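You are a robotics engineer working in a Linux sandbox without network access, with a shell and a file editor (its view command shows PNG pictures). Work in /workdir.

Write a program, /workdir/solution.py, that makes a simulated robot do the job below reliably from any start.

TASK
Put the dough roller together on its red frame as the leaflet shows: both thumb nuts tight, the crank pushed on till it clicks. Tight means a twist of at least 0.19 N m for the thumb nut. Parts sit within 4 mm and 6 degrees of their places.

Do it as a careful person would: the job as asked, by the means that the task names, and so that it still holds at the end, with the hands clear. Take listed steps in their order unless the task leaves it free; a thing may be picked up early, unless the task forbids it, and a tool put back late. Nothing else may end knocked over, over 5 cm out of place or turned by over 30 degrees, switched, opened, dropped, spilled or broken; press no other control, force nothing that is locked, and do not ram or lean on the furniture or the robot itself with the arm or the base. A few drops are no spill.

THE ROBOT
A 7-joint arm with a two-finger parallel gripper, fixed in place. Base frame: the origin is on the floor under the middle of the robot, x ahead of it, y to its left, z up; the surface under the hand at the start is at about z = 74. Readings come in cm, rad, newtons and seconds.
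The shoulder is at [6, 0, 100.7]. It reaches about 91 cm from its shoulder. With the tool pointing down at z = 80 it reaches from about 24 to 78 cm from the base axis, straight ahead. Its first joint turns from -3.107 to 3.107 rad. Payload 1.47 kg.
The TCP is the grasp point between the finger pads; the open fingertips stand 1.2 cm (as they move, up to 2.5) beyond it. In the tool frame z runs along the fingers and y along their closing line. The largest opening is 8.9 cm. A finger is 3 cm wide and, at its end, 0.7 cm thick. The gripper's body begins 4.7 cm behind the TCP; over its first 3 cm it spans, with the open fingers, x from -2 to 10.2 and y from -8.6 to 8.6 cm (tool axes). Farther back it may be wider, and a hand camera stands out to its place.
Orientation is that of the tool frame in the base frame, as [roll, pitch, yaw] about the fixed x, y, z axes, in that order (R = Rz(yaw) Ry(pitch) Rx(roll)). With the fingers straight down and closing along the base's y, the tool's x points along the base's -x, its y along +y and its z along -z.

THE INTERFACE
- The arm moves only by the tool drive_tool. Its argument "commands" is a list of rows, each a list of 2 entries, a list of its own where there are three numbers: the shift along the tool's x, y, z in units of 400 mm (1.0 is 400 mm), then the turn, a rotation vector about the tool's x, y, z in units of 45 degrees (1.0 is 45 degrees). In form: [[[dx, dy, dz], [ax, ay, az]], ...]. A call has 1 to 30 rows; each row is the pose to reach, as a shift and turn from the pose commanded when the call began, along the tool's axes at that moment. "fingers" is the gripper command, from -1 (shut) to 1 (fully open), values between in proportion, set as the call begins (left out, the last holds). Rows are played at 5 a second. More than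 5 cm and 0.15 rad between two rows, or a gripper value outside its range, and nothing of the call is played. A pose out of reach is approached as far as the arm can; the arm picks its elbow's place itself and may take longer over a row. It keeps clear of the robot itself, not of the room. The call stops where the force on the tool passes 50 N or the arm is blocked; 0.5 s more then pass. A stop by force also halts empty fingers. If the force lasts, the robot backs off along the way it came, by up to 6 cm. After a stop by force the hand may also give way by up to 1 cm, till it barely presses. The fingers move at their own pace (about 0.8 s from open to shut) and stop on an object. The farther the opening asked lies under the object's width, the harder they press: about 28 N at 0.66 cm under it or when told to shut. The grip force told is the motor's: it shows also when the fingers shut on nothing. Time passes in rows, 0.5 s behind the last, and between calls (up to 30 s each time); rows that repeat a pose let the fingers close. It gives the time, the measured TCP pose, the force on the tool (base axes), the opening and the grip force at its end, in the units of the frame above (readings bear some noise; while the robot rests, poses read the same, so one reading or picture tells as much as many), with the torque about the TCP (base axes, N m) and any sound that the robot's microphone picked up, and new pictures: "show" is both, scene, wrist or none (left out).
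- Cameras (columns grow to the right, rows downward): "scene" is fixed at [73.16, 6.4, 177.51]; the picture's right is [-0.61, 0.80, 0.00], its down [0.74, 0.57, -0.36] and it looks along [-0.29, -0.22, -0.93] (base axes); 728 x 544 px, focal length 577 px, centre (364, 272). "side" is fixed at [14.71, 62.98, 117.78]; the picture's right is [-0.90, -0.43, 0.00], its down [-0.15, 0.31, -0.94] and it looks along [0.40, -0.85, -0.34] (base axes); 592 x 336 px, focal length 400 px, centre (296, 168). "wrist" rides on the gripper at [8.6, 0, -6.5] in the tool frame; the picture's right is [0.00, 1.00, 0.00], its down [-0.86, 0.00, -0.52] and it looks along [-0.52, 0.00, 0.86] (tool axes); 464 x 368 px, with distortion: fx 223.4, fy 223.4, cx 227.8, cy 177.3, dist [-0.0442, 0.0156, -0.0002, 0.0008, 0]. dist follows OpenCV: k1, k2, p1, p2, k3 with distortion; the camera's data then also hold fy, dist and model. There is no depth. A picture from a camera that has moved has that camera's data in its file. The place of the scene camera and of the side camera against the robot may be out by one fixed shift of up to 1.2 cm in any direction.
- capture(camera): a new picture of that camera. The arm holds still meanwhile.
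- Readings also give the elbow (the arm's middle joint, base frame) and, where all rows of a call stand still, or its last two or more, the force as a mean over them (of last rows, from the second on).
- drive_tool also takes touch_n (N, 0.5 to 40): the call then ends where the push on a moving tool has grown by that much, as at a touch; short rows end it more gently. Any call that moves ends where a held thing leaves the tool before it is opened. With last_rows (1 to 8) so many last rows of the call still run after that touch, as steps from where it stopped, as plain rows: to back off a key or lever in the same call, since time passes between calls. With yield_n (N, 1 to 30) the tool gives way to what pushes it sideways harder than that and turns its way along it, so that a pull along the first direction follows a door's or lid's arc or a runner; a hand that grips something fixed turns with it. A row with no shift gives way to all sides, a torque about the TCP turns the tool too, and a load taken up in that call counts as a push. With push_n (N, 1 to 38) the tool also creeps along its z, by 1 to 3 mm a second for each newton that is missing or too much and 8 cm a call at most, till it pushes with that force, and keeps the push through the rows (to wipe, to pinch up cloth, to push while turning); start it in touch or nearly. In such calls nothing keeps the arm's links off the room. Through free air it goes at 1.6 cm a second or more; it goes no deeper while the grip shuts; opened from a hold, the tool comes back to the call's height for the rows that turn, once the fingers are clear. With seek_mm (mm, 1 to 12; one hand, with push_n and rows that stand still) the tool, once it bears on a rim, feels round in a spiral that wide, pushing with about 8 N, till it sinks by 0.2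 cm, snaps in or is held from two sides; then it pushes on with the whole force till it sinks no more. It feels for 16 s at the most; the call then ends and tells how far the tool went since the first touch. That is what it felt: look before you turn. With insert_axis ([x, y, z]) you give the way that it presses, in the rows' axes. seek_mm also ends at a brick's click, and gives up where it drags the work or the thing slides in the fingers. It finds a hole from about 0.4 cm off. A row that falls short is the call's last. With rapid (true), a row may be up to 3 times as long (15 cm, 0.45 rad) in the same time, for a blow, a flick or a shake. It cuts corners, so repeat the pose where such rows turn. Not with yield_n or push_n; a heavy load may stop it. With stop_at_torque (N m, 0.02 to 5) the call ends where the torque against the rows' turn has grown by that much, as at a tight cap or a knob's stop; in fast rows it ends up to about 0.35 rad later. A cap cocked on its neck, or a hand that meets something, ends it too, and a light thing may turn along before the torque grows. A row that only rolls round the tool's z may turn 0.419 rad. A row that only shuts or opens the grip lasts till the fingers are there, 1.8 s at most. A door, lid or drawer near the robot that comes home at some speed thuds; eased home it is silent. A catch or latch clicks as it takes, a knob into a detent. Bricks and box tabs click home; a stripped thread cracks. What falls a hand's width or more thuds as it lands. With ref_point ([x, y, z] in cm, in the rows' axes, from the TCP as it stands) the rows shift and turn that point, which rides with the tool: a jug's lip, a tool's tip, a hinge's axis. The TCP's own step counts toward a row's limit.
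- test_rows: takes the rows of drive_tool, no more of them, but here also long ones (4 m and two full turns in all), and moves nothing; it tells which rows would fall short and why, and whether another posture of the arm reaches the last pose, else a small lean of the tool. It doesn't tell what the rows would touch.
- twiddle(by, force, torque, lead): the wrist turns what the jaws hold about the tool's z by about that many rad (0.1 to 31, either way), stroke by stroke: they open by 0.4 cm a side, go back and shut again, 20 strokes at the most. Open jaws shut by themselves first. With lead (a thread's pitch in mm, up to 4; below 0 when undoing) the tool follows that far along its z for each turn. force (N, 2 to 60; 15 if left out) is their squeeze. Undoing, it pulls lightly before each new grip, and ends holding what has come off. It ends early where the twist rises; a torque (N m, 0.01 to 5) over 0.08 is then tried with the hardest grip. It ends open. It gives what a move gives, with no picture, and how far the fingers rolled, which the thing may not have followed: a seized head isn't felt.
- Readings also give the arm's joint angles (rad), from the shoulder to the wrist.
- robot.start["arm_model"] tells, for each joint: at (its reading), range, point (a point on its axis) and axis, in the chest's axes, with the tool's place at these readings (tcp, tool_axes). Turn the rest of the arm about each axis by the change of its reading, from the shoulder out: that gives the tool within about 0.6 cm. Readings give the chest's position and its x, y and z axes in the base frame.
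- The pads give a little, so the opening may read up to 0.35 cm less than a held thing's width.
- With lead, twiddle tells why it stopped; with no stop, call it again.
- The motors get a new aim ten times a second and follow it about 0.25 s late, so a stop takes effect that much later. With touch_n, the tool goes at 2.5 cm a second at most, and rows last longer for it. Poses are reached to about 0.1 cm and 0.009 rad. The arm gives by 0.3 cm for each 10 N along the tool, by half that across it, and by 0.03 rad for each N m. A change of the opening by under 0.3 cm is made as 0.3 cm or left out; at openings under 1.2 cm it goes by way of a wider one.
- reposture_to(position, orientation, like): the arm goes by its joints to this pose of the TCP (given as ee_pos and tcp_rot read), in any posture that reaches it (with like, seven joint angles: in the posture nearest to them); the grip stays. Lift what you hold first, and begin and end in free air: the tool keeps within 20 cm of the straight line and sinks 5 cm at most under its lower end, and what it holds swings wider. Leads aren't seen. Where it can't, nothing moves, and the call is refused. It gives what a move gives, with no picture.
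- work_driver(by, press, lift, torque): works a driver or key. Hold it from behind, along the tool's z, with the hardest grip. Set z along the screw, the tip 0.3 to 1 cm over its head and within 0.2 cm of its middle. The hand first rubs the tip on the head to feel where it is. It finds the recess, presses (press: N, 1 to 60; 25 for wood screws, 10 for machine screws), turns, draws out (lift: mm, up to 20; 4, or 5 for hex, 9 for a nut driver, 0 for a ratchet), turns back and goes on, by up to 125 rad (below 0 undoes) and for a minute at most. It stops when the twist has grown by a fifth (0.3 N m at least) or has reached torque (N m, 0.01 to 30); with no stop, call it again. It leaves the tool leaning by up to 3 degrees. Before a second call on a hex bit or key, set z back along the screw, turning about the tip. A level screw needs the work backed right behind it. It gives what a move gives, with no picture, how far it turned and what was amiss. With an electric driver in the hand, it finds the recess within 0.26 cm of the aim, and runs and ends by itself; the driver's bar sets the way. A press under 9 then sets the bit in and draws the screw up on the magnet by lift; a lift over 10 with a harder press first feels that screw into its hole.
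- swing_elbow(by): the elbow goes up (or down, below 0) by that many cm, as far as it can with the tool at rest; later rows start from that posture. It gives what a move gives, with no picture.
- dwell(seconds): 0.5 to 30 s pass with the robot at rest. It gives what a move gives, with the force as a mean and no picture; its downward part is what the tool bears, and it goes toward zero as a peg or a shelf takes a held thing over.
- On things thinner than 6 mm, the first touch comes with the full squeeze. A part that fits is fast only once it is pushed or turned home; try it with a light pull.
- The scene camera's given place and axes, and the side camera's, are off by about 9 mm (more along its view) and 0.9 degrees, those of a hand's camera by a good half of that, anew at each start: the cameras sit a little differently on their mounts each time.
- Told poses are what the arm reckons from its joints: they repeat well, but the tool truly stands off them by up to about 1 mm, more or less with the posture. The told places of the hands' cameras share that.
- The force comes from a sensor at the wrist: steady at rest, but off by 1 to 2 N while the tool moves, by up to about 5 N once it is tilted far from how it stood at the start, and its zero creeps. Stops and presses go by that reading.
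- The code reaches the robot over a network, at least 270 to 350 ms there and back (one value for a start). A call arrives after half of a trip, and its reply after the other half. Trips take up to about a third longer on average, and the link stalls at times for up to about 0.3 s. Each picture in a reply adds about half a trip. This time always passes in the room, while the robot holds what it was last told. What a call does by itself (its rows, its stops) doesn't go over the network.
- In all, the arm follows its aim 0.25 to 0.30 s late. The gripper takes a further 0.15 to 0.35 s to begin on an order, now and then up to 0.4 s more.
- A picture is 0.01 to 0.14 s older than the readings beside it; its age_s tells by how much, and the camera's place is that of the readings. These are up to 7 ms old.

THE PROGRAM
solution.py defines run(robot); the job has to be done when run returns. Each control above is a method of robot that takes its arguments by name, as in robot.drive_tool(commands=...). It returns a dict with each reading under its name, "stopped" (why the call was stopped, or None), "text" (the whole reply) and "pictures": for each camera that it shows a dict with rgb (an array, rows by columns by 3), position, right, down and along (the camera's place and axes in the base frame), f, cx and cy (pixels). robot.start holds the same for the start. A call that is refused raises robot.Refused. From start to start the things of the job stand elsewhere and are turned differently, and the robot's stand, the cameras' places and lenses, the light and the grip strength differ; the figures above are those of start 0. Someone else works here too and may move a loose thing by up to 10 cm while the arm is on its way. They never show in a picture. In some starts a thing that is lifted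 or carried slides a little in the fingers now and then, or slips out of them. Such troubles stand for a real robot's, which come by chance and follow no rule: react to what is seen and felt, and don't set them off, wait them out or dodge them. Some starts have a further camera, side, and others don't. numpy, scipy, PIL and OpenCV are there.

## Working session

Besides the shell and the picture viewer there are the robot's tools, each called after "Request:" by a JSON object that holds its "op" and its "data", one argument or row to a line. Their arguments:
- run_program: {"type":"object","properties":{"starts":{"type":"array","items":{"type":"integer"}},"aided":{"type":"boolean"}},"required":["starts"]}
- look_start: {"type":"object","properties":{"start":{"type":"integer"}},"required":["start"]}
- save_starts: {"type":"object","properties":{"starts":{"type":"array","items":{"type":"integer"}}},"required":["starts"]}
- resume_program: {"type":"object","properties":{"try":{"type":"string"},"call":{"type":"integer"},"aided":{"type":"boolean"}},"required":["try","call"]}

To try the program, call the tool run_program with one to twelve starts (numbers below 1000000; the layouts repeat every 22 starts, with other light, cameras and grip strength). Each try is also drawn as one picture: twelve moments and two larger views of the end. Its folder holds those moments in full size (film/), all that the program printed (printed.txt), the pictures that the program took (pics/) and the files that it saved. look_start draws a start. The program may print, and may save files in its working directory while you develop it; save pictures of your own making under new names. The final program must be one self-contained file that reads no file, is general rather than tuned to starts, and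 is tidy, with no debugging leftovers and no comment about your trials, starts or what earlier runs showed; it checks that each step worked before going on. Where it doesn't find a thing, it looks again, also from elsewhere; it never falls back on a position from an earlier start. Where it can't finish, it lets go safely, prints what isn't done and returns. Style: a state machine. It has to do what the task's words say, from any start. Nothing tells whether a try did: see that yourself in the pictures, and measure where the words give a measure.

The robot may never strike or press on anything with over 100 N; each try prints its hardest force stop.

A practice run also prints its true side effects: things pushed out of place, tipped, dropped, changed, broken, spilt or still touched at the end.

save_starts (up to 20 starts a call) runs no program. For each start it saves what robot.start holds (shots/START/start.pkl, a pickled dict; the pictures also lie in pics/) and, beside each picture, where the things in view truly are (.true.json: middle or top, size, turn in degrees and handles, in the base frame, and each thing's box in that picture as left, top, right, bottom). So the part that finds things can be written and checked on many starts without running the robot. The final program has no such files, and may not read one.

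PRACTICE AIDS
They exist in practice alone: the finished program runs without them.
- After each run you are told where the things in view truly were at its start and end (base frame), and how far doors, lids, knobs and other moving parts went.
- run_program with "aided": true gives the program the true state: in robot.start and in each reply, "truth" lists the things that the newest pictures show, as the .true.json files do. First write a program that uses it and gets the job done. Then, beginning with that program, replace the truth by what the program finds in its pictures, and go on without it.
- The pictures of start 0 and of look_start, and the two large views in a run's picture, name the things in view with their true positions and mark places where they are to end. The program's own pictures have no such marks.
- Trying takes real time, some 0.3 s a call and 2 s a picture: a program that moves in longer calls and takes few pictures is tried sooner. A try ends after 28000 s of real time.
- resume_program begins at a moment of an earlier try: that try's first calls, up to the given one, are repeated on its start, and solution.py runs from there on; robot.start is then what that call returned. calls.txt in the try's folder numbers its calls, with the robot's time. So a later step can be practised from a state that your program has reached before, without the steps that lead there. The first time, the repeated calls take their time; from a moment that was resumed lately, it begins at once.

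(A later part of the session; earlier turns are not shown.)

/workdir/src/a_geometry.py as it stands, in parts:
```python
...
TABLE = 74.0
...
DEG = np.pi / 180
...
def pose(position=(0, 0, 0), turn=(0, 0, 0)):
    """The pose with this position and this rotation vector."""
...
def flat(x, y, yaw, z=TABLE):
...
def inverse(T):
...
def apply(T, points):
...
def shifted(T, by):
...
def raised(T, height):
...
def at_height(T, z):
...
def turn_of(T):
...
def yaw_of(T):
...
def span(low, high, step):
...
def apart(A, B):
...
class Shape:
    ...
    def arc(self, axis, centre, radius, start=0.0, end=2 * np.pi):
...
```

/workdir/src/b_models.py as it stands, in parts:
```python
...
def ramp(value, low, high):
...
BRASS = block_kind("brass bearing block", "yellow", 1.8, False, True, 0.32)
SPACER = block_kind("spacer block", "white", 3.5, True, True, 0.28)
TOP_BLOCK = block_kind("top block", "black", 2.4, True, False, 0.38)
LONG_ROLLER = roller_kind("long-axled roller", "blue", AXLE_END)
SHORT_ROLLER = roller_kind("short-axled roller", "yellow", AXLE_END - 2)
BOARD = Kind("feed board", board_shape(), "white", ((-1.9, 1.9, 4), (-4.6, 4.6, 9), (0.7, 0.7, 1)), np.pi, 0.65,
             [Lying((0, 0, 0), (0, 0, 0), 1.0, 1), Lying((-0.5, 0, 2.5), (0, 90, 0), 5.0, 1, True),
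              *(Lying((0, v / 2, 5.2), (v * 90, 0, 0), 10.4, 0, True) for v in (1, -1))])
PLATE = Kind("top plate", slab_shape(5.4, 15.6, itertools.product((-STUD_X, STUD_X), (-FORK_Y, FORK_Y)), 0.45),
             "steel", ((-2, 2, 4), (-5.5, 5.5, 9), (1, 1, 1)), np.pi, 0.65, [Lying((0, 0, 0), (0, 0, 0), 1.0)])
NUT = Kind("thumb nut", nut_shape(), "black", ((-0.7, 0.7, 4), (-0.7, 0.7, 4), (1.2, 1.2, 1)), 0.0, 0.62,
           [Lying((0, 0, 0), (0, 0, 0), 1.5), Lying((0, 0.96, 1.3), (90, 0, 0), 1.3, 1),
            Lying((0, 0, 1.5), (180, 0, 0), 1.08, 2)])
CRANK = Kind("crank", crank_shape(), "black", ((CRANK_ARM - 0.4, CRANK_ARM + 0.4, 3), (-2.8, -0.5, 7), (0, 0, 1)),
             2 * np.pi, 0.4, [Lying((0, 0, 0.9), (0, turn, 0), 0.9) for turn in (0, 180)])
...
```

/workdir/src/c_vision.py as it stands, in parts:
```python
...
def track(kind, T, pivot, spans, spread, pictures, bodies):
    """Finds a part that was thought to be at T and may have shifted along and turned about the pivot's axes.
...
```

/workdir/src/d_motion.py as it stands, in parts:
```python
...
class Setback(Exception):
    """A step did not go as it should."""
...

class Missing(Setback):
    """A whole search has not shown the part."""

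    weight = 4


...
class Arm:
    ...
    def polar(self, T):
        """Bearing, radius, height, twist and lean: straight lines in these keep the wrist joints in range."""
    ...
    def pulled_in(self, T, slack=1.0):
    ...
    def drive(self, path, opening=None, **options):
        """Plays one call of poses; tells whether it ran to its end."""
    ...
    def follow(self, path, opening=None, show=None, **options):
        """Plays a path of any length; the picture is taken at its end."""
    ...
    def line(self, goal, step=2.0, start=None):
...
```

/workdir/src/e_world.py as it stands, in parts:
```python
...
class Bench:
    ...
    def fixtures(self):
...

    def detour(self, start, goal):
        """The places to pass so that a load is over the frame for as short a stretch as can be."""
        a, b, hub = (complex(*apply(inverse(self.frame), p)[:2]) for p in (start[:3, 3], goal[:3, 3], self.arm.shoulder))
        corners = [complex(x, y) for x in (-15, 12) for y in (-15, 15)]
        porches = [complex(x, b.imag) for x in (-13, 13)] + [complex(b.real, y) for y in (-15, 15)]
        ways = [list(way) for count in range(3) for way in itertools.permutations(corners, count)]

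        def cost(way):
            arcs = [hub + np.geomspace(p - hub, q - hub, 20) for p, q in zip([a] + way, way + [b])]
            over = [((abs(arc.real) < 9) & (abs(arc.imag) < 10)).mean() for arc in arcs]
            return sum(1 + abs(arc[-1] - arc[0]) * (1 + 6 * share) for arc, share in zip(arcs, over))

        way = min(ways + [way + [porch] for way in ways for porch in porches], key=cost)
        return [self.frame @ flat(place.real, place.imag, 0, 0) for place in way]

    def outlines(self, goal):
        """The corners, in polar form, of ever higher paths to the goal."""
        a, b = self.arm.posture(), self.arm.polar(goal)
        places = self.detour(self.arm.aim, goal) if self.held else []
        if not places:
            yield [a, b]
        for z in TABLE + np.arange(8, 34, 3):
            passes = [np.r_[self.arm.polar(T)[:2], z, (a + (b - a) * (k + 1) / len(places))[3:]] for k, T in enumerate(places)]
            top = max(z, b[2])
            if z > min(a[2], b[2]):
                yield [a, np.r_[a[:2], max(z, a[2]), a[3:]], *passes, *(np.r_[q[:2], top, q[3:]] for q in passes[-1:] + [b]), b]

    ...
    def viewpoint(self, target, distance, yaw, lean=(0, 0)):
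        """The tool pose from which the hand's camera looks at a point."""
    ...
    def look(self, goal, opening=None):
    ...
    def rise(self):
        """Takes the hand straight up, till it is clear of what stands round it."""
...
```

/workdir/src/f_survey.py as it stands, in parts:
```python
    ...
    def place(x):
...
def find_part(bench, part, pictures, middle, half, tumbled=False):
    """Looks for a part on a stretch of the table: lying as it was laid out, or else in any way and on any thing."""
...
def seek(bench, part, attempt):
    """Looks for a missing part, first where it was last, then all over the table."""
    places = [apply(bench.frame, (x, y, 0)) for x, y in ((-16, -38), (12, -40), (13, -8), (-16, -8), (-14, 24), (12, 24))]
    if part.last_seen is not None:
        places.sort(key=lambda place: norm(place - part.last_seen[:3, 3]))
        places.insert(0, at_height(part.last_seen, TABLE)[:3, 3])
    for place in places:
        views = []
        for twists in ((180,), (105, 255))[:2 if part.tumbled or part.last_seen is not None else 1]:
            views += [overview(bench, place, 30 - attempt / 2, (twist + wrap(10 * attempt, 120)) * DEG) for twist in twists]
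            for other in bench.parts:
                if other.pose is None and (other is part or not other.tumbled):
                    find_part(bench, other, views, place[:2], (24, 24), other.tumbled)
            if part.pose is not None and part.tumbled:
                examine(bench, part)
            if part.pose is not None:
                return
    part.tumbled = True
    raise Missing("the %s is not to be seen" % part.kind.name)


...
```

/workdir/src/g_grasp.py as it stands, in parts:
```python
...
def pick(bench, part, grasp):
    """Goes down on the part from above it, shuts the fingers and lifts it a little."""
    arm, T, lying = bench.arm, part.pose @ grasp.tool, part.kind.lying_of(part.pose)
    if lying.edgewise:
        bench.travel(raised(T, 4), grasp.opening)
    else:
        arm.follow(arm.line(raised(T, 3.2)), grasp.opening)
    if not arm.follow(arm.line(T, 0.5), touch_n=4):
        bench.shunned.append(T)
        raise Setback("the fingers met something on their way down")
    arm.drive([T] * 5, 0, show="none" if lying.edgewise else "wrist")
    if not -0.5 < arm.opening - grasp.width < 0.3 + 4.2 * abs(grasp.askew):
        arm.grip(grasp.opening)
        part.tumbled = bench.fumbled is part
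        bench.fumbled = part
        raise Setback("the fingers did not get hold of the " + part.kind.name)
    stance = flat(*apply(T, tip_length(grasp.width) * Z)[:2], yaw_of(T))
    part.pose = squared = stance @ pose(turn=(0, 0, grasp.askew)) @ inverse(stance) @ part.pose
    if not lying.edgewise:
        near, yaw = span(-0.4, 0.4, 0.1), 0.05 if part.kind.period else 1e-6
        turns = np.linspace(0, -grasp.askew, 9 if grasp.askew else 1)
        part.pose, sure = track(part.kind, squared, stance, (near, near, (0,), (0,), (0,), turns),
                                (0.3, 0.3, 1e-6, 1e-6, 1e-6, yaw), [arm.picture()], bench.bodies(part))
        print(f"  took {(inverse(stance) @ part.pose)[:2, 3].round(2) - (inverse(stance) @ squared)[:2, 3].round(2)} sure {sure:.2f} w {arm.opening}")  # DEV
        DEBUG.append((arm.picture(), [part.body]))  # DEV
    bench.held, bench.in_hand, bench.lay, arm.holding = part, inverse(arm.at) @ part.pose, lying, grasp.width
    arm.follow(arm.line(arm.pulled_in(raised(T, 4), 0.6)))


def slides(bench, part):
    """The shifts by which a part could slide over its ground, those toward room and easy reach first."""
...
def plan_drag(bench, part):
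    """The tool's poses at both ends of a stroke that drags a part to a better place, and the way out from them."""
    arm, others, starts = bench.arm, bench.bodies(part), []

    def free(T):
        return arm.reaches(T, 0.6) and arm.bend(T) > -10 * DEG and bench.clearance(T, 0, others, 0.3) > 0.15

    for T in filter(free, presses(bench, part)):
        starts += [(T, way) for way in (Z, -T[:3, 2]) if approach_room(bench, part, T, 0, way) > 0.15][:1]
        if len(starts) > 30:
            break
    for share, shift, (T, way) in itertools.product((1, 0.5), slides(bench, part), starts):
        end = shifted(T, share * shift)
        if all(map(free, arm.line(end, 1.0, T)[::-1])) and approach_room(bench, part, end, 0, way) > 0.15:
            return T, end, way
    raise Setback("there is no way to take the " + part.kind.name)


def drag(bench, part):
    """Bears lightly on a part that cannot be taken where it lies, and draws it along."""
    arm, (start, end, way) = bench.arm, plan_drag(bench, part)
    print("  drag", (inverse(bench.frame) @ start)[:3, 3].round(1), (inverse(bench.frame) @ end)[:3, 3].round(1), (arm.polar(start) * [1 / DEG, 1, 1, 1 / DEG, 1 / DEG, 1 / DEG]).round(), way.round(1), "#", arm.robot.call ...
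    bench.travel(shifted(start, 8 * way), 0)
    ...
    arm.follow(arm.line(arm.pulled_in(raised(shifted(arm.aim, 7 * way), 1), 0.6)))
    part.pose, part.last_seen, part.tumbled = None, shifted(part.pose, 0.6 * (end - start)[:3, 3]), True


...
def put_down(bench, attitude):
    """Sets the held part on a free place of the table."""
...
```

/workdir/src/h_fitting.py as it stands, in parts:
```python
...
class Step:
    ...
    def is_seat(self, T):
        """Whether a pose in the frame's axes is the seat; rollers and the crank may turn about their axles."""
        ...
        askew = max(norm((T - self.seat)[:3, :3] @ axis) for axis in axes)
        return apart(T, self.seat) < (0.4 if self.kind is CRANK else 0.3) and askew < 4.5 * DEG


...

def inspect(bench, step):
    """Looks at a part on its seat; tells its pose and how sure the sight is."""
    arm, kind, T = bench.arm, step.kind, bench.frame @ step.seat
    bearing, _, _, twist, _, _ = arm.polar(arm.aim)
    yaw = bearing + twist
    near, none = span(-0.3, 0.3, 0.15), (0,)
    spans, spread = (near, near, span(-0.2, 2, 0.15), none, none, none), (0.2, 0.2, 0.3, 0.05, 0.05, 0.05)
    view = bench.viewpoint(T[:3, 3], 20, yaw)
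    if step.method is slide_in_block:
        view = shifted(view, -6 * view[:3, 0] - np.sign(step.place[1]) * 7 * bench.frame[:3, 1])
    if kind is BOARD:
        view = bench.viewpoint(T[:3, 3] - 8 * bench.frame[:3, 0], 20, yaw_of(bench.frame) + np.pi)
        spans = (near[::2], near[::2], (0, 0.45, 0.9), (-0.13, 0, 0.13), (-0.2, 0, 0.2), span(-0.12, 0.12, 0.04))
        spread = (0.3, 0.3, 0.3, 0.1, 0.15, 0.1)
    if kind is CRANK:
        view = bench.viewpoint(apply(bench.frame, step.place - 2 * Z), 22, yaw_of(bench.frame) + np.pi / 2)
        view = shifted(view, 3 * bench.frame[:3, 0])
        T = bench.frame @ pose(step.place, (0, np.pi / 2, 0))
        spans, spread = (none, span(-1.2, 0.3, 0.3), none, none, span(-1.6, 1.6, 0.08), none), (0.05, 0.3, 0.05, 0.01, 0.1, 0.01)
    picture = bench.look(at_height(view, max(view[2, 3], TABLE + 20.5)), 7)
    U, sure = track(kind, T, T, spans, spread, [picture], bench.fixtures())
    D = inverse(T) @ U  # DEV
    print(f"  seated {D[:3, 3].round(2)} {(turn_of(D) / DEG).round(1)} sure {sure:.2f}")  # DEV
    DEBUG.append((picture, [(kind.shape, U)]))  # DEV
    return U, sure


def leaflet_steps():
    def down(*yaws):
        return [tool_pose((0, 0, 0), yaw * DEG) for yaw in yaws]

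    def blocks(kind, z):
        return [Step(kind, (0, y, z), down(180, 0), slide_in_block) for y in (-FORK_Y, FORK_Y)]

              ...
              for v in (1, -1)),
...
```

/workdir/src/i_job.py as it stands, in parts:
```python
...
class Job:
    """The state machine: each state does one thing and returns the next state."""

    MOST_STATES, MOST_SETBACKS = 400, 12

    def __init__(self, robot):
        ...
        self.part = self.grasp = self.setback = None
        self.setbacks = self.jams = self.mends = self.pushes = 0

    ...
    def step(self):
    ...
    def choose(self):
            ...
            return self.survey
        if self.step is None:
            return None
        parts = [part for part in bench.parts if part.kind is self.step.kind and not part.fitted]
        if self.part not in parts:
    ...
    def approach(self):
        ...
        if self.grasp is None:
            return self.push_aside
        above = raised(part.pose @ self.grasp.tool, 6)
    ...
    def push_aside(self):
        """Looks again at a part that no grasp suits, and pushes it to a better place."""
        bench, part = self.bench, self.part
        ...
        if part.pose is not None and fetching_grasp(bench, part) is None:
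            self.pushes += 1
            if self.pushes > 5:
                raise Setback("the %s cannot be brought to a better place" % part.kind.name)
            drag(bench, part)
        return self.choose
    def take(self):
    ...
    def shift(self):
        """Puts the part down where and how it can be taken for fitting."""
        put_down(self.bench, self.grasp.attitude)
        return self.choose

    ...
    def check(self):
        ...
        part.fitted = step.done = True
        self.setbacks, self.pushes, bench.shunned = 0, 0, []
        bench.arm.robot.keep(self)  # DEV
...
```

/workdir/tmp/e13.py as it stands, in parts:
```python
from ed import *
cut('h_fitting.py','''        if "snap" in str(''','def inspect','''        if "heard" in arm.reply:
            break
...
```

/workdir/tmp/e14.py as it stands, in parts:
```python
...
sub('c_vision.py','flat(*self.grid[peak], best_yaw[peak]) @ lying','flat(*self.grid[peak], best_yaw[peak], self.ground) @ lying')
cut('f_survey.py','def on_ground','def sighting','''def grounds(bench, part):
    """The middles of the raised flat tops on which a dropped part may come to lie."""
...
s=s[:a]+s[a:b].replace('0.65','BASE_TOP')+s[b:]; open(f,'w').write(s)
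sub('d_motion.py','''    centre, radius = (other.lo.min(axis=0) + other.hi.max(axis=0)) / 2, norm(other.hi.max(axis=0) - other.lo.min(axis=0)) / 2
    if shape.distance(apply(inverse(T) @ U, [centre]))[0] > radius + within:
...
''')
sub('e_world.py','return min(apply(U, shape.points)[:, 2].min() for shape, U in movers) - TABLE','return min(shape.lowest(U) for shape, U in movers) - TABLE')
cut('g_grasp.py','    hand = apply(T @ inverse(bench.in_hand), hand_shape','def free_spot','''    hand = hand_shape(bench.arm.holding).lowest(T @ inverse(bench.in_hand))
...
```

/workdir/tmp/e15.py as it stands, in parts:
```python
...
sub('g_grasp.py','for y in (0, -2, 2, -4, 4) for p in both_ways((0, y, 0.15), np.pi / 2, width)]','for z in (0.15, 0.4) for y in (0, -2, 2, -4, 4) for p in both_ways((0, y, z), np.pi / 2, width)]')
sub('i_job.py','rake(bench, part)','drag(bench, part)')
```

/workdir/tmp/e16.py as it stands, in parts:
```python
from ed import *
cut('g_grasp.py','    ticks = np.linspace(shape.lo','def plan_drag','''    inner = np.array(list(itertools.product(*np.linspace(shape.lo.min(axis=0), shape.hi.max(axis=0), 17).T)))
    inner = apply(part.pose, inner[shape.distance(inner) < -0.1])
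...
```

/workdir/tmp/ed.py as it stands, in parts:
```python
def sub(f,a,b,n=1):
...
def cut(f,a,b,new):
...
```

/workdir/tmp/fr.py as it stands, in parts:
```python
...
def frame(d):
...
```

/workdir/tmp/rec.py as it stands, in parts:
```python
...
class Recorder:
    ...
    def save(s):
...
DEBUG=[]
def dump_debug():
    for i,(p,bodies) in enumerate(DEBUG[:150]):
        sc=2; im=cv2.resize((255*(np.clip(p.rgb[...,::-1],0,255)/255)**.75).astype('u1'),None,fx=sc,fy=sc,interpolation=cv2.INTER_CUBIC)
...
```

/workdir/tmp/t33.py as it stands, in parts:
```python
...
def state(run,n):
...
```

```bash
cd /workdir/tmp; cat > e17.py <<'E'
from ed import *
sub('g_grasp.py','''    part.pose, part.last_seen, part.tumbled = None, shifted(part.pose, 0.6 * (end - start)[:3, 3]), True
''','''    part.pose = part.last_seen = shifted(part.pose, 0.6 * (end - start)[:3, 3])
    part.tumbled = True
''')
sub('g_grasp.py','''    arm.follow(arm.line(arm.pulled_in(raised(T, 4), 0.6)))
''','''    arm.follow(arm.line(arm.pulled_in(raised(T, 4), 0.6)))
    if (abs(inverse(bench.frame) @ T)[:2, 3] < 8).all():
        bench.rise()
''')
cut('e_world.py','    def detour','    def outlines','''    def detour(self, start, goal):
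        """The places to pass so that a load is not carried over the frame or close by it without need."""
        a, b, hub = (complex(*apply(inverse(self.frame), p)[:2]) for p in (start[:3, 3], goal[:3, 3], self.arm.shoulder))
        corners = [complex(x, y) for x in (-19, 13) for y in (-18, 18)]
        porches = [complex(x, b.imag) for x in (-19, 13)] + [complex(b.real, y) for y in (-18, 18)]
        ways = [list(way) for count in range(3) for way in itertools.permutations(corners, count)]

        def cost(way):
            arcs = [hub + np.geomspace(p - hub, q - hub, 20) for p, q in zip([a] + way, way + [b])]
            near = [ramp(np.hypot(np.maximum(abs(arc.real) - 7, 0), np.maximum(abs(arc.imag) - 8, 0)), 11, 0) for arc in arcs]
            return sum(1 + abs(arc[-1] - arc[0]) * (1 + 8 * (share ** 2).mean()) for arc, share in zip(arcs, near))

        way = min(ways + [way + [porch] for way in ways for porch in porches], key=cost)
        return [self.frame @ flat(place.real, place.imag, 0, 0) for place in way]

''')
cut('h_fitting.py','def inspect','def leaflet_steps','''def inspect(bench, step):
    """Looks at a part on its seat, from a second place too if in doubt; tells its pose and how sure the sight is."""
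    arm, kind, T = bench.arm, step.kind, bench.frame @ step.seat
    bearing, _, _, twist, _, _ = arm.polar(arm.aim)
    near, none = span(-0.3, 0.3, 0.15), (0,)
    spans, spread = (near, near, span(-0.2, 2, 0.15), none, none, none), (0.2, 0.2, 0.3, 0.05, 0.05, 0.05)
    view = bench.viewpoint(T[:3, 3], 20, bearing + twist)
    if step.method is slide_in_block:
        view = shifted(view, -6 * view[:3, 0] - np.sign(step.place[1]) * 7 * bench.frame[:3, 1])
    if kind is BOARD:
        view = bench.viewpoint(T[:3, 3] - 8 * bench.frame[:3, 0], 20, yaw_of(bench.frame) + np.pi)
        spans = (near[::2], near[::2], (0, 0.45, 0.9), (-0.13, 0, 0.13), (-0.2, 0, 0.2), span(-0.12, 0.12, 0.04))
        spread = (0.3, 0.3, 0.3, 0.1, 0.15, 0.1)
    if kind is CRANK:
        view = bench.viewpoint(apply(bench.frame, step.place - 2 * Z), 22, yaw_of(bench.frame) + np.pi / 2)
        view = shifted(view, 3 * bench.frame[:3, 0])
        T = bench.frame @ pose(step.place, (0, np.pi / 2, 0))
        spans, spread = (none, span(-1.2, 0.3, 0.3), none, none, span(-1.6, 1.6, 0.08), none), (0.05, 0.3, 0.05, 0.01, 0.1, 0.01)
    side = np.sign(step.place[1]) or -1
    second = bench.viewpoint(T[:3, 3], 20, yaw_of(bench.frame) + np.pi + side * np.pi / 2 + 0.4)
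    pictures = []
    for view in (view, shifted(second, 5 * side * bench.frame[:3, 1])):
        pictures.append(bench.look(at_height(view, max(view[2, 3], TABLE + 20.5)), 7))
        U, sure = track(kind, T, T, spans, spread, pictures, bench.fixtures())
        D = inverse(T) @ U  # DEV
        print(f"  seated {D[:3, 3].round(2)} {(turn_of(D) / DEG).round(1)} sure {sure:.2f}")  # DEV
        DEBUG.append((pictures[-1], [(kind.shape, U)]))  # DEV
        if sure > 0.5 and step.is_seat(inverse(bench.frame) @ U):
            break
    return U, sure


''')
sub('h_fitting.py','''        return apart(T, self.seat) < (0.4 if self.kind is CRANK else 0.3) and askew < 4.5 * DEG
''','''        return apart(T, self.seat) < (0.4 if self.kind in (CRANK, SPACER) else 0.32) and askew < 4.5 * DEG
''')
sub('i_job.py','self.setbacks = self.jams = self.mends = self.pushes = 0','self.setbacks = self.jams = self.mends = self.moves = 0')
sub('i_job.py','''            self.pushes += 1
            if self.pushes > 5:
                raise Setback("the %s cannot be brought to a better place" % part.kind.name)
''','''            self.moves += 1
''')
sub('i_job.py','''        put_down(self.bench, self.grasp.attitude)
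''','''        self.moves += 1
        put_down(self.bench, self.grasp.attitude)
''')
sub('i_job.py','self.setbacks, self.pushes, bench.shunned','self.setbacks, self.moves, bench.shunned')
sub('i_job.py','''        if self.step is None:
            return None
''','''        if self.step is None or self.moves > self.MOST_MOVES:
            return None
''')
sub('i_job.py','    MOST_STATES, MOST_SETBACKS = 400, 12\n','    MOST_STATES, MOST_SETBACKS, MOST_MOVES = 600, 12, 12  # the last two for each step\n')
sub('i_job.py','and pushes it to a better place','and drags it to a better place')
sub('i_job.py','push_aside','draw_out',5)
sub('g_grasp.py','raise Setback("there is no way to take the "','raise Deadlock("there is no way to take the "')
sub('f_survey.py','raise Missing(','raise Deadlock(')
sub('d_motion.py','''class Missing(Setback):
    """A whole search has not shown the part."""''','''class Deadlock(Setback):
    """A whole search has shown no way to go on."""''')
E
python3 e17.py; cat > d8.py <<'E'
VERBOSE=False
LIMIT=[900,3300]
P_DROP=1.0
def harness(job):
    b=job.bench; arm=b.arm; rng=np.random.default_rng(int(abs(arm.at[0,3]*1000+arm.at[1,3]*77))+SEED)
    st=dict(armed=False,dropped=set(),since=0); follow=arm.follow; take=job.take
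    def truth(name):
        seen={}
        for l in arm.robot.log[st['since']:]:
            for t in l[2].get('truth',[]):
                if t['name']==name: seen[tuple(np.round(t['centre']))]=(apply(inverse(b.frame),t['centre']).round(1).tolist(),t['yaw'],t['tilt'],t['size'])
        return list(seen.values())
    def report(tag):
        if st['since']: print('TRUTH',tag,job.step.kind.name,truth(job.step.kind.name)); st['since']=0
    def take2():
        report('take'); nxt=take(); k=job.steps.index(job.step)
        st['armed']=k not in st['dropped'] and rng.random()<(P_DROP if nxt==job.fit else 0.2); return nxt
    def follow2(path,opening=None,show=None,**o):
        if st['armed'] and b.held and len(path)>5:
            st['armed']=False; st['dropped'].add(job.steps.index(job.step))
            k=max(1,int(len(path)*rng.uniform(*WINDOW))); follow(path[:k])
            w=arm.holding; arm.holding=None; arm.drive((path[k:]+[path[-1]]*3)[:3],w+1.5); arm.holding=w
            print('DROP',b.held.kind.name,k,len(path),(inverse(b.frame)@arm.at@b.in_hand)[:3,3].round(1)); st['since']=len(arm.robot.log)+2
            arm.drive([arm.aim]*5,0); print('STILL HELD',arm.opening); return follow(path[k+3:] or path[-1:],opening,show,**o)
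        return follow(path,opening,show,**o)
    arm.follow=follow2; job.take=take2; job.MOST_SETBACKS=8; job.MOST_MOVES=7
    job.steps=[job.steps[k] for k in STEPS]; state=job.survey
    while True:
        job.run(state); step=job.step
        if step is None or b.leaflet is None: break
        report('FAILED'); print('FAILED',step.kind.name); FAILS.append(step.kind.name)
        chain=(BRASS,SPACER,TOP_BLOCK,LONG_ROLLER,SHORT_ROLLER); step.done=True; job.part.fitted=True
        if job.part.pose is None: job.part.pose=pose((0,0,-50))
        for s in job.steps:
            if step.kind in chain and s.kind in chain or step.kind is PLATE and s.kind is NUT or step.kind in (BRASS,LONG_ROLLER) and s.kind is CRANK: s.done=True
        job.setbacks=job.moves=0; state=job.choose
FAILS=[]; SEED=0; WINDOW=(0.15,1.0); STEPS=range(14)
def run(robot):
    import sys
    robot=Recorder(robot); np.set_printoptions(suppress=True)
    out=sys.stdout; sys.stdout=open('out.txt','w',buffering=1)
    try:
        job=Job(robot); harness(job)
    except Exception:
        traceback.print_exc(file=sys.stdout); traceback.print_exc(limit=-1,file=out)
    finally:
        sys.stdout=out
        print('drops',sum(l.startswith('DROP') for l in open('out.txt')),'fails',FAILS)
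        robot.save(); dump_debug()
E
sed -i 's/DEBUG\[:150\]/DEBUG[:400]/' rec.py; ./build.sh tmp/d8.py; cat > t39.py <<'E'
from t33 import *
b,W,log=state('018_start31',3)
for a,g in (((2.6,-15.3),(0,6.6)),((-5,-30),(0,6.6)),((10,-30),(0,6.6)),((-12,25),(0,0)),((15,5),(0,-6.6)),((-18,-20),(-7.4,0)),((5,-30),(7.4,6)),((14,20),(0,0))):
    print(a,g,[(inverse(b.frame)@T)[:2,3].round().tolist() for T in b.detour(b.frame@flat(*a,0,0),b.frame@flat(*g,0,0))])
b,W,log=state('019_start47',8); part=[p for p in b.parts if p.kind is BOARD and not p.fitted]
other=max(part,key=lambda p:-p.pose[1,3]); part=[p for p in part if p is not other][0]; part.pose=None
ks=[k for k in W if k>144][:3]; print(ks)
for n in (1,3):
    t=time.time(); find_part(b,part,[W[k] for k in ks[:n]],np.array((64.3,-21.9)),(24,24),True); print(time.time()-t)
E
python3 t39.py
```

```text
(2.6, -15.3) (0, 6.6) [[13.0, -18.0], [13.0, 18.0], [0.0, 18.0]]
(-5, -30) (0, 6.6) [[-19.0, -18.0], [-19.0, 18.0], [0.0, 18.0]]
(10, -30) (0, 6.6) [[13.0, 18.0], [0.0, 18.0]]
(-12, 25) (0, 0) []
(15, 5) (0, -6.6) [[13.0, -18.0], [0.0, -18.0]]
(-18, -20) (-7.4, 0) [[-19.0, 0.0]]
(5, -30) (7.4, 6) [[13.0, -18.0], [13.0, 6.0]]
(14, 20) (0, 0) [[0.0, 18.0]]
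[146, 147, 148]
  find feed boar 0.94 [([72.2, -33.6, 75.5], 0, '', 0.94), ([74.7, -31.0, 77.5], 1, '', 0.42)]
10.175424098968506
  find feed boar 0.93 [([72.2, -33.6, 75.5], 0, '', 0.93), ([71.1, -30.6, 75.5], 0, '', 0.33)]
12.77733302116394
```

Request:
{"op": "run_program", "data": {
  "starts": [54,55,56,57],
  "aided": true
}}

```text
start 54: the program ran to its end; ended at 3202 s after 431 calls; force stops 0; side effects: none; picture: runs/021_start54/film.png
truly, at the start (base frame, cm): brass bearing block middle [57.5, -24.8, 74.9], turned -34.0 degrees; brass bearing block middle [68.3, -12.6, 74.9], turned 124.0 degrees; spacer block middle [61.8, -51.4, 75.7], turned 177.0 degrees; spacer block middle [74.7, -39.9, 75.7], turned -8.0 degrees; top block middle [49.8, -23.4, 75.2], turned -87.0 degrees; top block middle [42.4, -12.7, 75.2], turned -56.0 degrees; long-axled roller middle [50.5, 15.0, 76.4], turned 21.0 degrees; short-axled roller middle [56.7, 18.4, 76.4], turned 21.0 degrees; feed board middle [67.3, -1.6, 74.5], turned -86.0 degrees; feed board middle [53.9, -36.4, 74.5], turned -37.0 degrees; top plate middle [70.6, 19.6, 74.5], turned -83.0 degrees; crank middle [71.7, -19.4, 74.9], turned 6.0 degrees; thumb nut middle [63.7, -21.5, 74.7], turned -17.0 degrees; thumb nut middle [67.6, -32.0, 74.7], turned -15.0 degrees
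truly, at the end (base frame, cm): brass bearing block middle [53.8, -32.8, 75.0], turned -79.0 degrees; brass bearing block middle [68.3, -12.6, 74.9], turned 124.0 degrees; spacer block middle [61.8, -51.4, 75.7], turned 177.0 degrees; spacer block middle [74.7, -39.9, 75.7], turned -8.0 degrees; top block middle [49.8, -23.4, 75.2], turned -87.0 degrees; top block middle [42.4, -12.7, 75.2], turned -56.0 degrees; long-axled roller middle [50.5, 15.0, 76.4], turned 21.0 degrees; short-axled roller middle [56.7, 18.4, 76.4], turned 21.0 degrees; feed board middle [60.2, -8.4, 81.9], turned -89.0 degrees; feed board middle [51.4, -8.4, 81.9], turned 90.0 degrees; top plate middle [55.7, -8.6, 87.4], turned -90.0 degrees; crank middle [71.7, -19.4, 74.9], turned 6.0 degrees; thumb nut middle [57.8, -15.1, 88.7], turned -39.0 degrees; thumb nut middle [53.8, -1.8, 88.7], turned -150.0 degrees; roller rest middle [53.7, 16.7, 75.0], turned -69.0 degrees; leaflet middle [87.5, -10.7, 87.3], turned -87.0 degrees
Traceback (most recent call last):
  File "solution.py", line 2048, in ring
    def ring(*a): raise Watchdog('alarm')
                  ^^^^^^^^^^^^^^^^^^^^^^^
<run_path>.Watchdog: alarm
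drops 5 fails ['brass bearing block']
real 3360 in calls 2843

start 55: the program ran to its end; ended at 2425 s after 594 calls; force stops 0; side effects: none; picture: runs/021_start55/film.png
truly, at the start (base frame, cm): brass bearing block middle [74.1, -32.8, 74.9], turned -67.0 degrees; brass bearing block middle [58.0, -50.0, 74.9], turned -90.0 degrees; spacer block middle [38.2, -8.4, 75.7], turned 141.0 degrees; spacer block middle [36.3, -31.3, 75.7], turned 157.0 degrees; top block middle [42.3, -34.4, 75.2], turned -108.0 degrees; top block middle [66.7, -43.7, 75.2], turned -12.0 degrees; long-axled roller middle [49.4, 9.0, 76.4], turned -3.0 degrees; short-axled roller middle [56.4, 9.5, 76.4], turned -3.0 degrees; feed board middle [70.5, -9.2, 74.5], turned -175.0 degrees; feed board middle [70.0, -21.2, 74.5], turned 42.0 degrees; top plate middle [69.4, 10.8, 74.5], turned 119.0 degrees; crank middle [63.6, -32.3, 74.9], turned -15.0 degrees; thumb nut middle [53.9, -38.7, 74.7], turned -83.0 degrees; thumb nut middle [66.6, -55.4, 74.7], turned -156.0 degrees; roller rest middle [53.0, 9.3, 75.0], turned -93.0 degrees
truly, at the end (base frame, cm): brass bearing block middle [55.8, -6.9, 80.1], turned 91.0 degrees; brass bearing block middle [55.8, -20.1, 80.1], turned -90.0 degrees; spacer block middle [55.8, -20.1, 82.7], turned 90.0 degrees; spacer block middle [36.8, 4.0, 75.6], turned 57.0 degrees; top block middle [42.3, -34.4, 75.2], turned -108.0 degrees; top block middle [66.7, -43.7, 75.2], turned -12.0 degrees; long-axled roller middle [55.7, -14.0, 81.0], turned -180.0 degrees; short-axled roller middle [56.1, 9.6, 76.4], turned -3.0 degrees; feed board middle [51.4, -13.4, 81.9], turned -90.0 degrees; feed board middle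 [60.2, -13.4, 81.9], turned -90.0 degrees; top plate middle [55.9, -13.5, 87.4], turned -90.0 degrees; crank middle [78.4, -32.9, 76.4], turned -155.0 degrees; thumb nut middle [57.8, -20.1, 88.7], turned -44.0 degrees; thumb nut middle [53.8, -6.9, 88.7], turned -149.0 degrees
drops 10 fails ['spacer block', 'crank']
real 2548 in calls 1891

start 56: the program ran to its end; ended at 1588 s after 426 calls; force stops 0; side effects: none; picture: runs/021_start56/film.png
truly, at the start (base frame, cm): brass bearing block middle [46.6, 3.2, 74.9], turned -107.0 degrees; brass bearing block middle [46.0, -8.4, 74.9], turned -31.0 degrees; spacer block middle [59.5, -11.5, 75.7], turned -105.0 degrees; spacer block middle [53.5, -41.2, 75.7], turned -159.0 degrees; top block middle [42.2, -2.8, 75.2], turned 20.0 degrees; top block middle [71.7, -15.3, 75.2], turned -46.0 degrees; long-axled roller middle [40.5, 29.3, 76.4], turned -27.0 degrees; short-axled roller middle [47.2, 27.0, 76.4], turned -27.0 degrees; feed board middle [70.9, 0.6, 74.5], turned -113.0 degrees; feed board middle [69.5, -26.7, 74.5], turned 101.0 degrees; top plate middle [64.9, 22.4, 74.5], turned 113.0 degrees; crank middle [59.1, -17.5, 74.9], turned 4.0 degrees; thumb nut middle [64.7, -10.3, 74.7], turned 177.0 degrees; thumb nut middle [49.3, -33.7, 74.7], turned 114.0 degrees
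truly, at the end (base frame, cm): brass bearing block middle [55.8, -5.1, 80.1], turned -91.0 degrees; brass bearing block middle [55.8, 8.2, 80.1], turned 90.0 degrees; spacer block middle [55.8, -5.1, 82.7], turned -90.0 degrees; spacer block middle [55.8, 8.2, 82.7], turned 90.0 degrees; top block middle [55.8, -5.1, 85.7], turned 90.0 degrees; top block middle [55.8, 8.2, 85.7], turned -90.0 degrees; long-axled roller middle [55.7, 1.3, 80.9], turned 180.0 degrees; short-axled roller middle [55.8, 1.9, 84.4], turned 180.0 degrees; feed board middle [51.4, 1.6, 81.9], turned 90.0 degrees; feed board middle [60.2, 1.6, 81.9], turned 91.0 degrees; top plate middle [55.8, 1.6, 87.4], turned -90.0 degrees; crank middle [55.7, -9.3, 78.7], turned 0.0 degrees; thumb nut middle [57.8, -5.1, 88.7], turned -15.0 degrees; thumb nut middle [53.8, 8.1, 88.7], turned 96.0 degrees
drops 13 fails []
real 1561 in calls 1217

start 57: the program ran to its end; ended at 2131 s after 448 calls; force stops 0; side effects: roller low0 was dropped, not set down; roller drive was dropped, not set down; roller low1 was dropped, not set down; picture: runs/021_start57/film.png
truly, at the start (base frame, cm): brass bearing block middle [67.6, 4.6, 74.9], turned 163.0 degrees; brass bearing block middle [54.1, -18.5, 74.9], turned 157.0 degrees; spacer block middle [41.7, 1.1, 75.7], turned 53.0 degrees; spacer block middle [42.9, -11.3, 75.7], turned -153.0 degrees; top block middle [67.2, -10.7, 75.2], turned 51.0 degrees; top block middle [44.0, -16.7, 75.2], turned 136.0 degrees; long-axled roller middle [38.3, 22.8, 76.4], turned -7.0 degrees; short-axled roller middle [45.4, 22.9, 76.4], turned -7.0 degrees; feed board middle [68.3, 16.1, 74.5], turned -1.0 degrees; feed board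 middle [72.0, -30.9, 74.5], turned -130.0 degrees; top plate middle [68.6, 30.4, 74.5], turned -127.0 degrees; crank middle [66.3, -17.1, 74.9], turned -1.0 degrees; thumb nut middle [61.7, -25.6, 74.7], turned 122.0 degrees; thumb nut middle [37.0, 0.2, 74.7], turned 96.0 degrees
truly, at the end (base frame, cm): brass bearing block middle [55.8, 8.1, 80.1], turned -90.0 degrees; brass bearing block middle [55.8, -5.1, 80.1], turned 90.0 degrees; spacer block middle [41.8, 1.1, 75.7], turned 53.0 degrees; spacer block middle [42.9, -11.3, 75.7], turned -153.0 degrees; top block middle [67.8, -9.6, 75.2], turned 100.0 degrees; top block middle [44.0, -16.7, 75.2], turned 136.0 degrees; long-axled roller middle [50.2, 8.9, 80.9], turned 18.0 degrees; short-axled roller middle [45.3, 22.9, 76.4], turned -8.0 degrees; feed board middle [24.0, 9.1, 76.5], turned 152.0 degrees; feed board middle [60.1, 1.6, 81.9], turned -90.0 degrees; top plate middle [55.7, 1.5, 87.4], turned -90.0 degrees; crank middle [66.3, -17.1, 74.9], turned -1.0 degrees; thumb nut middle [68.7, 43.1, 75.2], turned 89.0 degrees; thumb nut middle [53.8, 8.1, 88.7], turned -72.0 degrees; roller rest middle [41.9, 23.0, 75.0], turned -98.0 degrees
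drops 8 fails ['long-axled roller', 'feed board', 'thumb nut']
real 2246 in calls 1508
```

```bash
cd /workdir; f(){ grep -v "^  see\|^  frame\|^  took\|^  hold\|^  lowered\|twiddled\|^  pulled\|^  slide" runs/021_start$1/out.txt | cut -c1-${2:-190}; }; f 54 | head -70
```

```text
  find feed boar 0.71 [([54.2, -36.5, 74.5], 0, '', 0.71), ([51.6, -34.6, 74.5], 0, '', 0.23)]
  find spacer bl 0.60 [([61.9, -51.4, 75.8], 0, '', 0.6), ([63.8, 21.9, 75.8], 0, '', 0.05)]
brass bearing block # 7 t 29.2 fit [-26.  57.  83. 262.   0.   0.] 3.4
DROP brass bearing block 10 18 [ 0.  -6.6 16.2]
setback: the part has left the fingers
  lost at [ 0.  -6.6 16.1] # 15
  seated [-0.28  0.29  1.29] [-1.4 -0.1 -4.5] sure 0.15
  seated [-0.27 -0.02  0.68] [-1.   0.8 -1.9] sure 0.14
setback: the brass bearing block is not on its seat
  find brass bea 0.00 [([54.6, -31.8, 75.9], 0, '', 0.87), ([54.6, -31.8, 75.9], 3, '', 0.67)]
  find brass bea 0.00 [([53.9, -32.5, 74.9], 0, '', 1.04), ([53.9, -32.5, 74.9], 0, '', 1.04)]
  find brass bea 0.00 [([56.7, -29.5, 76.6], 2, '', 0.22)]
  find brass bea 0.68 [([54.0, -32.6, 74.9], 0, '', 1.15), ([54.0, -32.6, 74.9], 3, '', 0.95)]
  find brass bea 0.00 [([53.8, -32.5, 74.9], 0, '', 1.17), ([53.8, -32.5, 75.0], 0, '', 1.08)]
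  find brass bea 1.13 [([54.0, -31.9, 75.9], 0, '', 1.13), ([54.1, -31.9, 75.9], 3, '', 0.99)]
  find brass bea 0.00 [([53.8, -32.5, 74.9], 0, '', 1.22), ([53.8, -32.5, 74.9], 0, '', 1.12)]
  find brass bea 1.41 [([54.0, -32.4, 74.9], 0, '', 1.41), ([54.0, -32.4, 74.9], 3, '', 1.26)]
  find brass bea 0.00 [([53.8, -32.5, 74.9], 0, '', 1.15), ([53.8, -32.5, 75.0], 0, '', 1.13)]
  find brass bea 0.00 [([70.7, 34.6, 74.9], 3, '', 0.05), ([62.2, 17.9, 76.6], 2, '', 0.04)]
  find brass bea 0.00 [([58.9, 18.0, 74.6], 2, 't', 0.29), ([53.1, 20.5, 75.8], 1, '', 0.22)]
  find brass bea 0.00 [([54.1, 15.5, 75.7], 3, '', 0.38), ([52.3, 20.3, 75.8], 1, '', 0.35)]
  find brass bea 0.00 [([53.2, 16.9, 75.7], 3, '', 0.22), ([52.6, 18.9, 75.7], 3, '', 0.2)]
  find brass bea 0.84 [([53.7, -32.5, 74.9], 0, '', 1.17), ([53.7, -32.5, 74.9], 3, '', 1.1)]
  find brass bea 0.00 [([53.8, -32.5, 74.9], 0, '', 1.27), ([53.8, -32.5, 74.9], 0, '', 1.14)]
  find brass bea 0.00 [([53.7, -32.5, 74.9], 0, '', 1.16), ([53.7, -32.5, 74.9], 3, '', 1.13)]
  find brass bea 1.10 [([54.5, -33.1, 75.6], 2, '', 1.13), ([55.2, -33.5, 76.6], 2, '', 1.1)]
  find brass bea 0.00 [([53.8, -32.5, 74.9], 0, '', 1.15), ([53.9, -32.5, 75.0], 0, '', 1.12)]
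  find brass bea 0.00 [([53.7, -32.6, 74.9], 0, '', 1.21), ([53.8, -32.6, 75.0], 0, '', 1.11)]
setback: the brass bearing block is not to be seen
  find brass bea 0.92 [([53.8, -32.5, 74.9], 3, '', 1.01), ([53.8, -33.2, 75.9], 0, '', 0.92)]
  find brass bea 0.00 [([53.8, -32.4, 74.9], 0, '', 0.96), ([53.8, -32.4, 75.0], 0, '', 0.87)]
  find brass bea 0.00 [([53.8, -32.5, 74.9], 0, '', 1.01), ([53.8, -32.5, 74.9], 0, '', 0.9)]
  find brass bea 0.72 [([53.7, -32.6, 74.9], 3, '', 1.12), ([53.7, -32.5, 74.9], 0, '', 1.06)]
  find brass bea 0.00 [([53.8, -32.4, 74.9], 0, '', 1.18), ([53.8, -32.4, 74.9], 0, '', 1.06)]
  find brass bea 0.00 [([53.7, -32.5, 74.9], 0, '', 1.2), ([53.7, -32.5, 74.9], 3, '', 1.18)]
  find brass bea 0.00 []
  find brass bea 0.00 [([53.7, -32.6, 74.9], 0, '', 1.24), ([53.7, -32.6, 74.9], 3, '', 1.14)]
  find brass bea 1.08 [([54.8, -32.5, 75.9], 0, '', 1.08), ([54.8, -32.5, 75.9], 3, '', 0.91)]
  find brass bea 0.00 [([53.9, -32.5, 74.9], 0, '', 1.23), ([53.9, -32.5, 74.9], 0, '', 1.11)]
  find brass bea 1.08 [([54.8, -32.5, 75.9], 0, '', 1.08), ([54.8, -32.5, 75.9], 3, '', 0.91)]
  find brass bea 0.00 [([53.8, -32.4, 74.9], 0, '', 1.13), ([53.8, -32.5, 74.9], 0, '', 1.02)]
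  find brass bea 1.60 [([54.0, -32.4, 74.9], 0, '', 1.6), ([54.0, -32.4, 74.9], 3, '', 1.48)]
  find brass bea 0.00 [([53.8, -32.5, 74.9], 0, '', 1.34), ([53.8, -32.5, 74.9], 0, '', 1.22)]
  find brass bea 0.61 [([54.0, -32.4, 74.9], 0, '', 1.33), ([53.9, -32.4, 75.0], 0, '', 1.28)]
  find brass bea 0.00 [([53.8, -32.5, 74.9], 0, '', 1.3), ([53.8, -32.5, 74.9], 0, '', 1.19)]
  find brass bea 0.00 [([55.1, 12.4, 76.4], 2, '', 0.27), ([52.5, 18.6, 75.8], 1, '', 0.25)]
  find brass bea 0.00 [([51.9, 18.6, 76.6], 2, 't', 0.23), ([52.6, 18.0, 76.4], 2, '', 0.19)]
  find brass bea 0.00 [([56.2, 10.9, 75.8], 1, '', 0.09), ([61.8, 14.0, 75.7], 3, '', 0.04)]
  find brass bea 0.00 [([54.4, 10.5, 76.6], 2, 't', 0.02), ([54.8, 9.9, 76.4], 2, '', -0.0)]
setback: the brass bearing block is not to be seen
Not done: brass bearing block, brass bearing block, long-axled roller, spacer block, spacer block, short-axled roller, top block, top block, feed board, feed board, top plate, thumb nut, thu
TRUTH FAILED brass bearing block [([-2.2, -23.8, 0.9], -125.0, 0, [1.9, 3.2, 1.8]), ([12.4, -4.1, 0.9], 124.0, 0, [1.9, 3.2, 1.8])]
FAILED brass bearing block
feed board # 85 t 535.3 move [-37.  64.  83. 181. -14.  -0.] 6.5
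setback: the part has left the fingers
  lost at [ -2.3 -28.5   4.6] # 91
  find feed boar 0.79 [([54.3, -37.4, 74.5], 0, '', 0.79), ([64.4, -15.6, 77.2], 1, '', 0.36)]
  find feed boar 0.95 [([54.3, -37.4, 74.5], 0, '', 0.95), ([56.9, -39.0, 74.5], 0, '', 0.33)]
feed board # 96 t 568.4 move [-37.  65.  83. 186. -14.  -2.] 6.5
feed board # 106 t 599.1 fit [-37.  52.  92. 181.  15.   0.] 2.5
  seated [ 0.03 -0.18  0.05] [-0.6 -0.4 -0. ] sure 1.08
feed board # 124 t 648.6 move [  3.  61.  83.  92.   1. -34.] 6.5
feed board # 134 t 676.4 fit [  5.  64.  92. 180.  15.   0.] 2.5
DROP feed board 4 22 [10.7  5.7 10.7]
setback: the part has left the fingers
  lost at [10.8  5.7 10.6] # 142
  find feed boar 0.73 [([76.1, -2.1, 79.2], 2, '', 0.73), ([75.8, -2.1, 79.2], 3, '', 0.67)]
  find feed boar 0.88 [([70.4, -1.0, 76.5], 1, '', 0.88), ([72.8, -0.9, 76.5], 1, '', 0.56)]
feed board # 147 t 717.5 move [ -1.  64.  86. 183.   0.   0.] 2.5
TRUTH take feed board [([14.6, 7.4, 2.5], -178.0, 90, [10.4, 5.0, 1.0]), ([-4.4, 0.2, 7.9], 90.0, 0, [10.4, 5.0, 1.0])]
```

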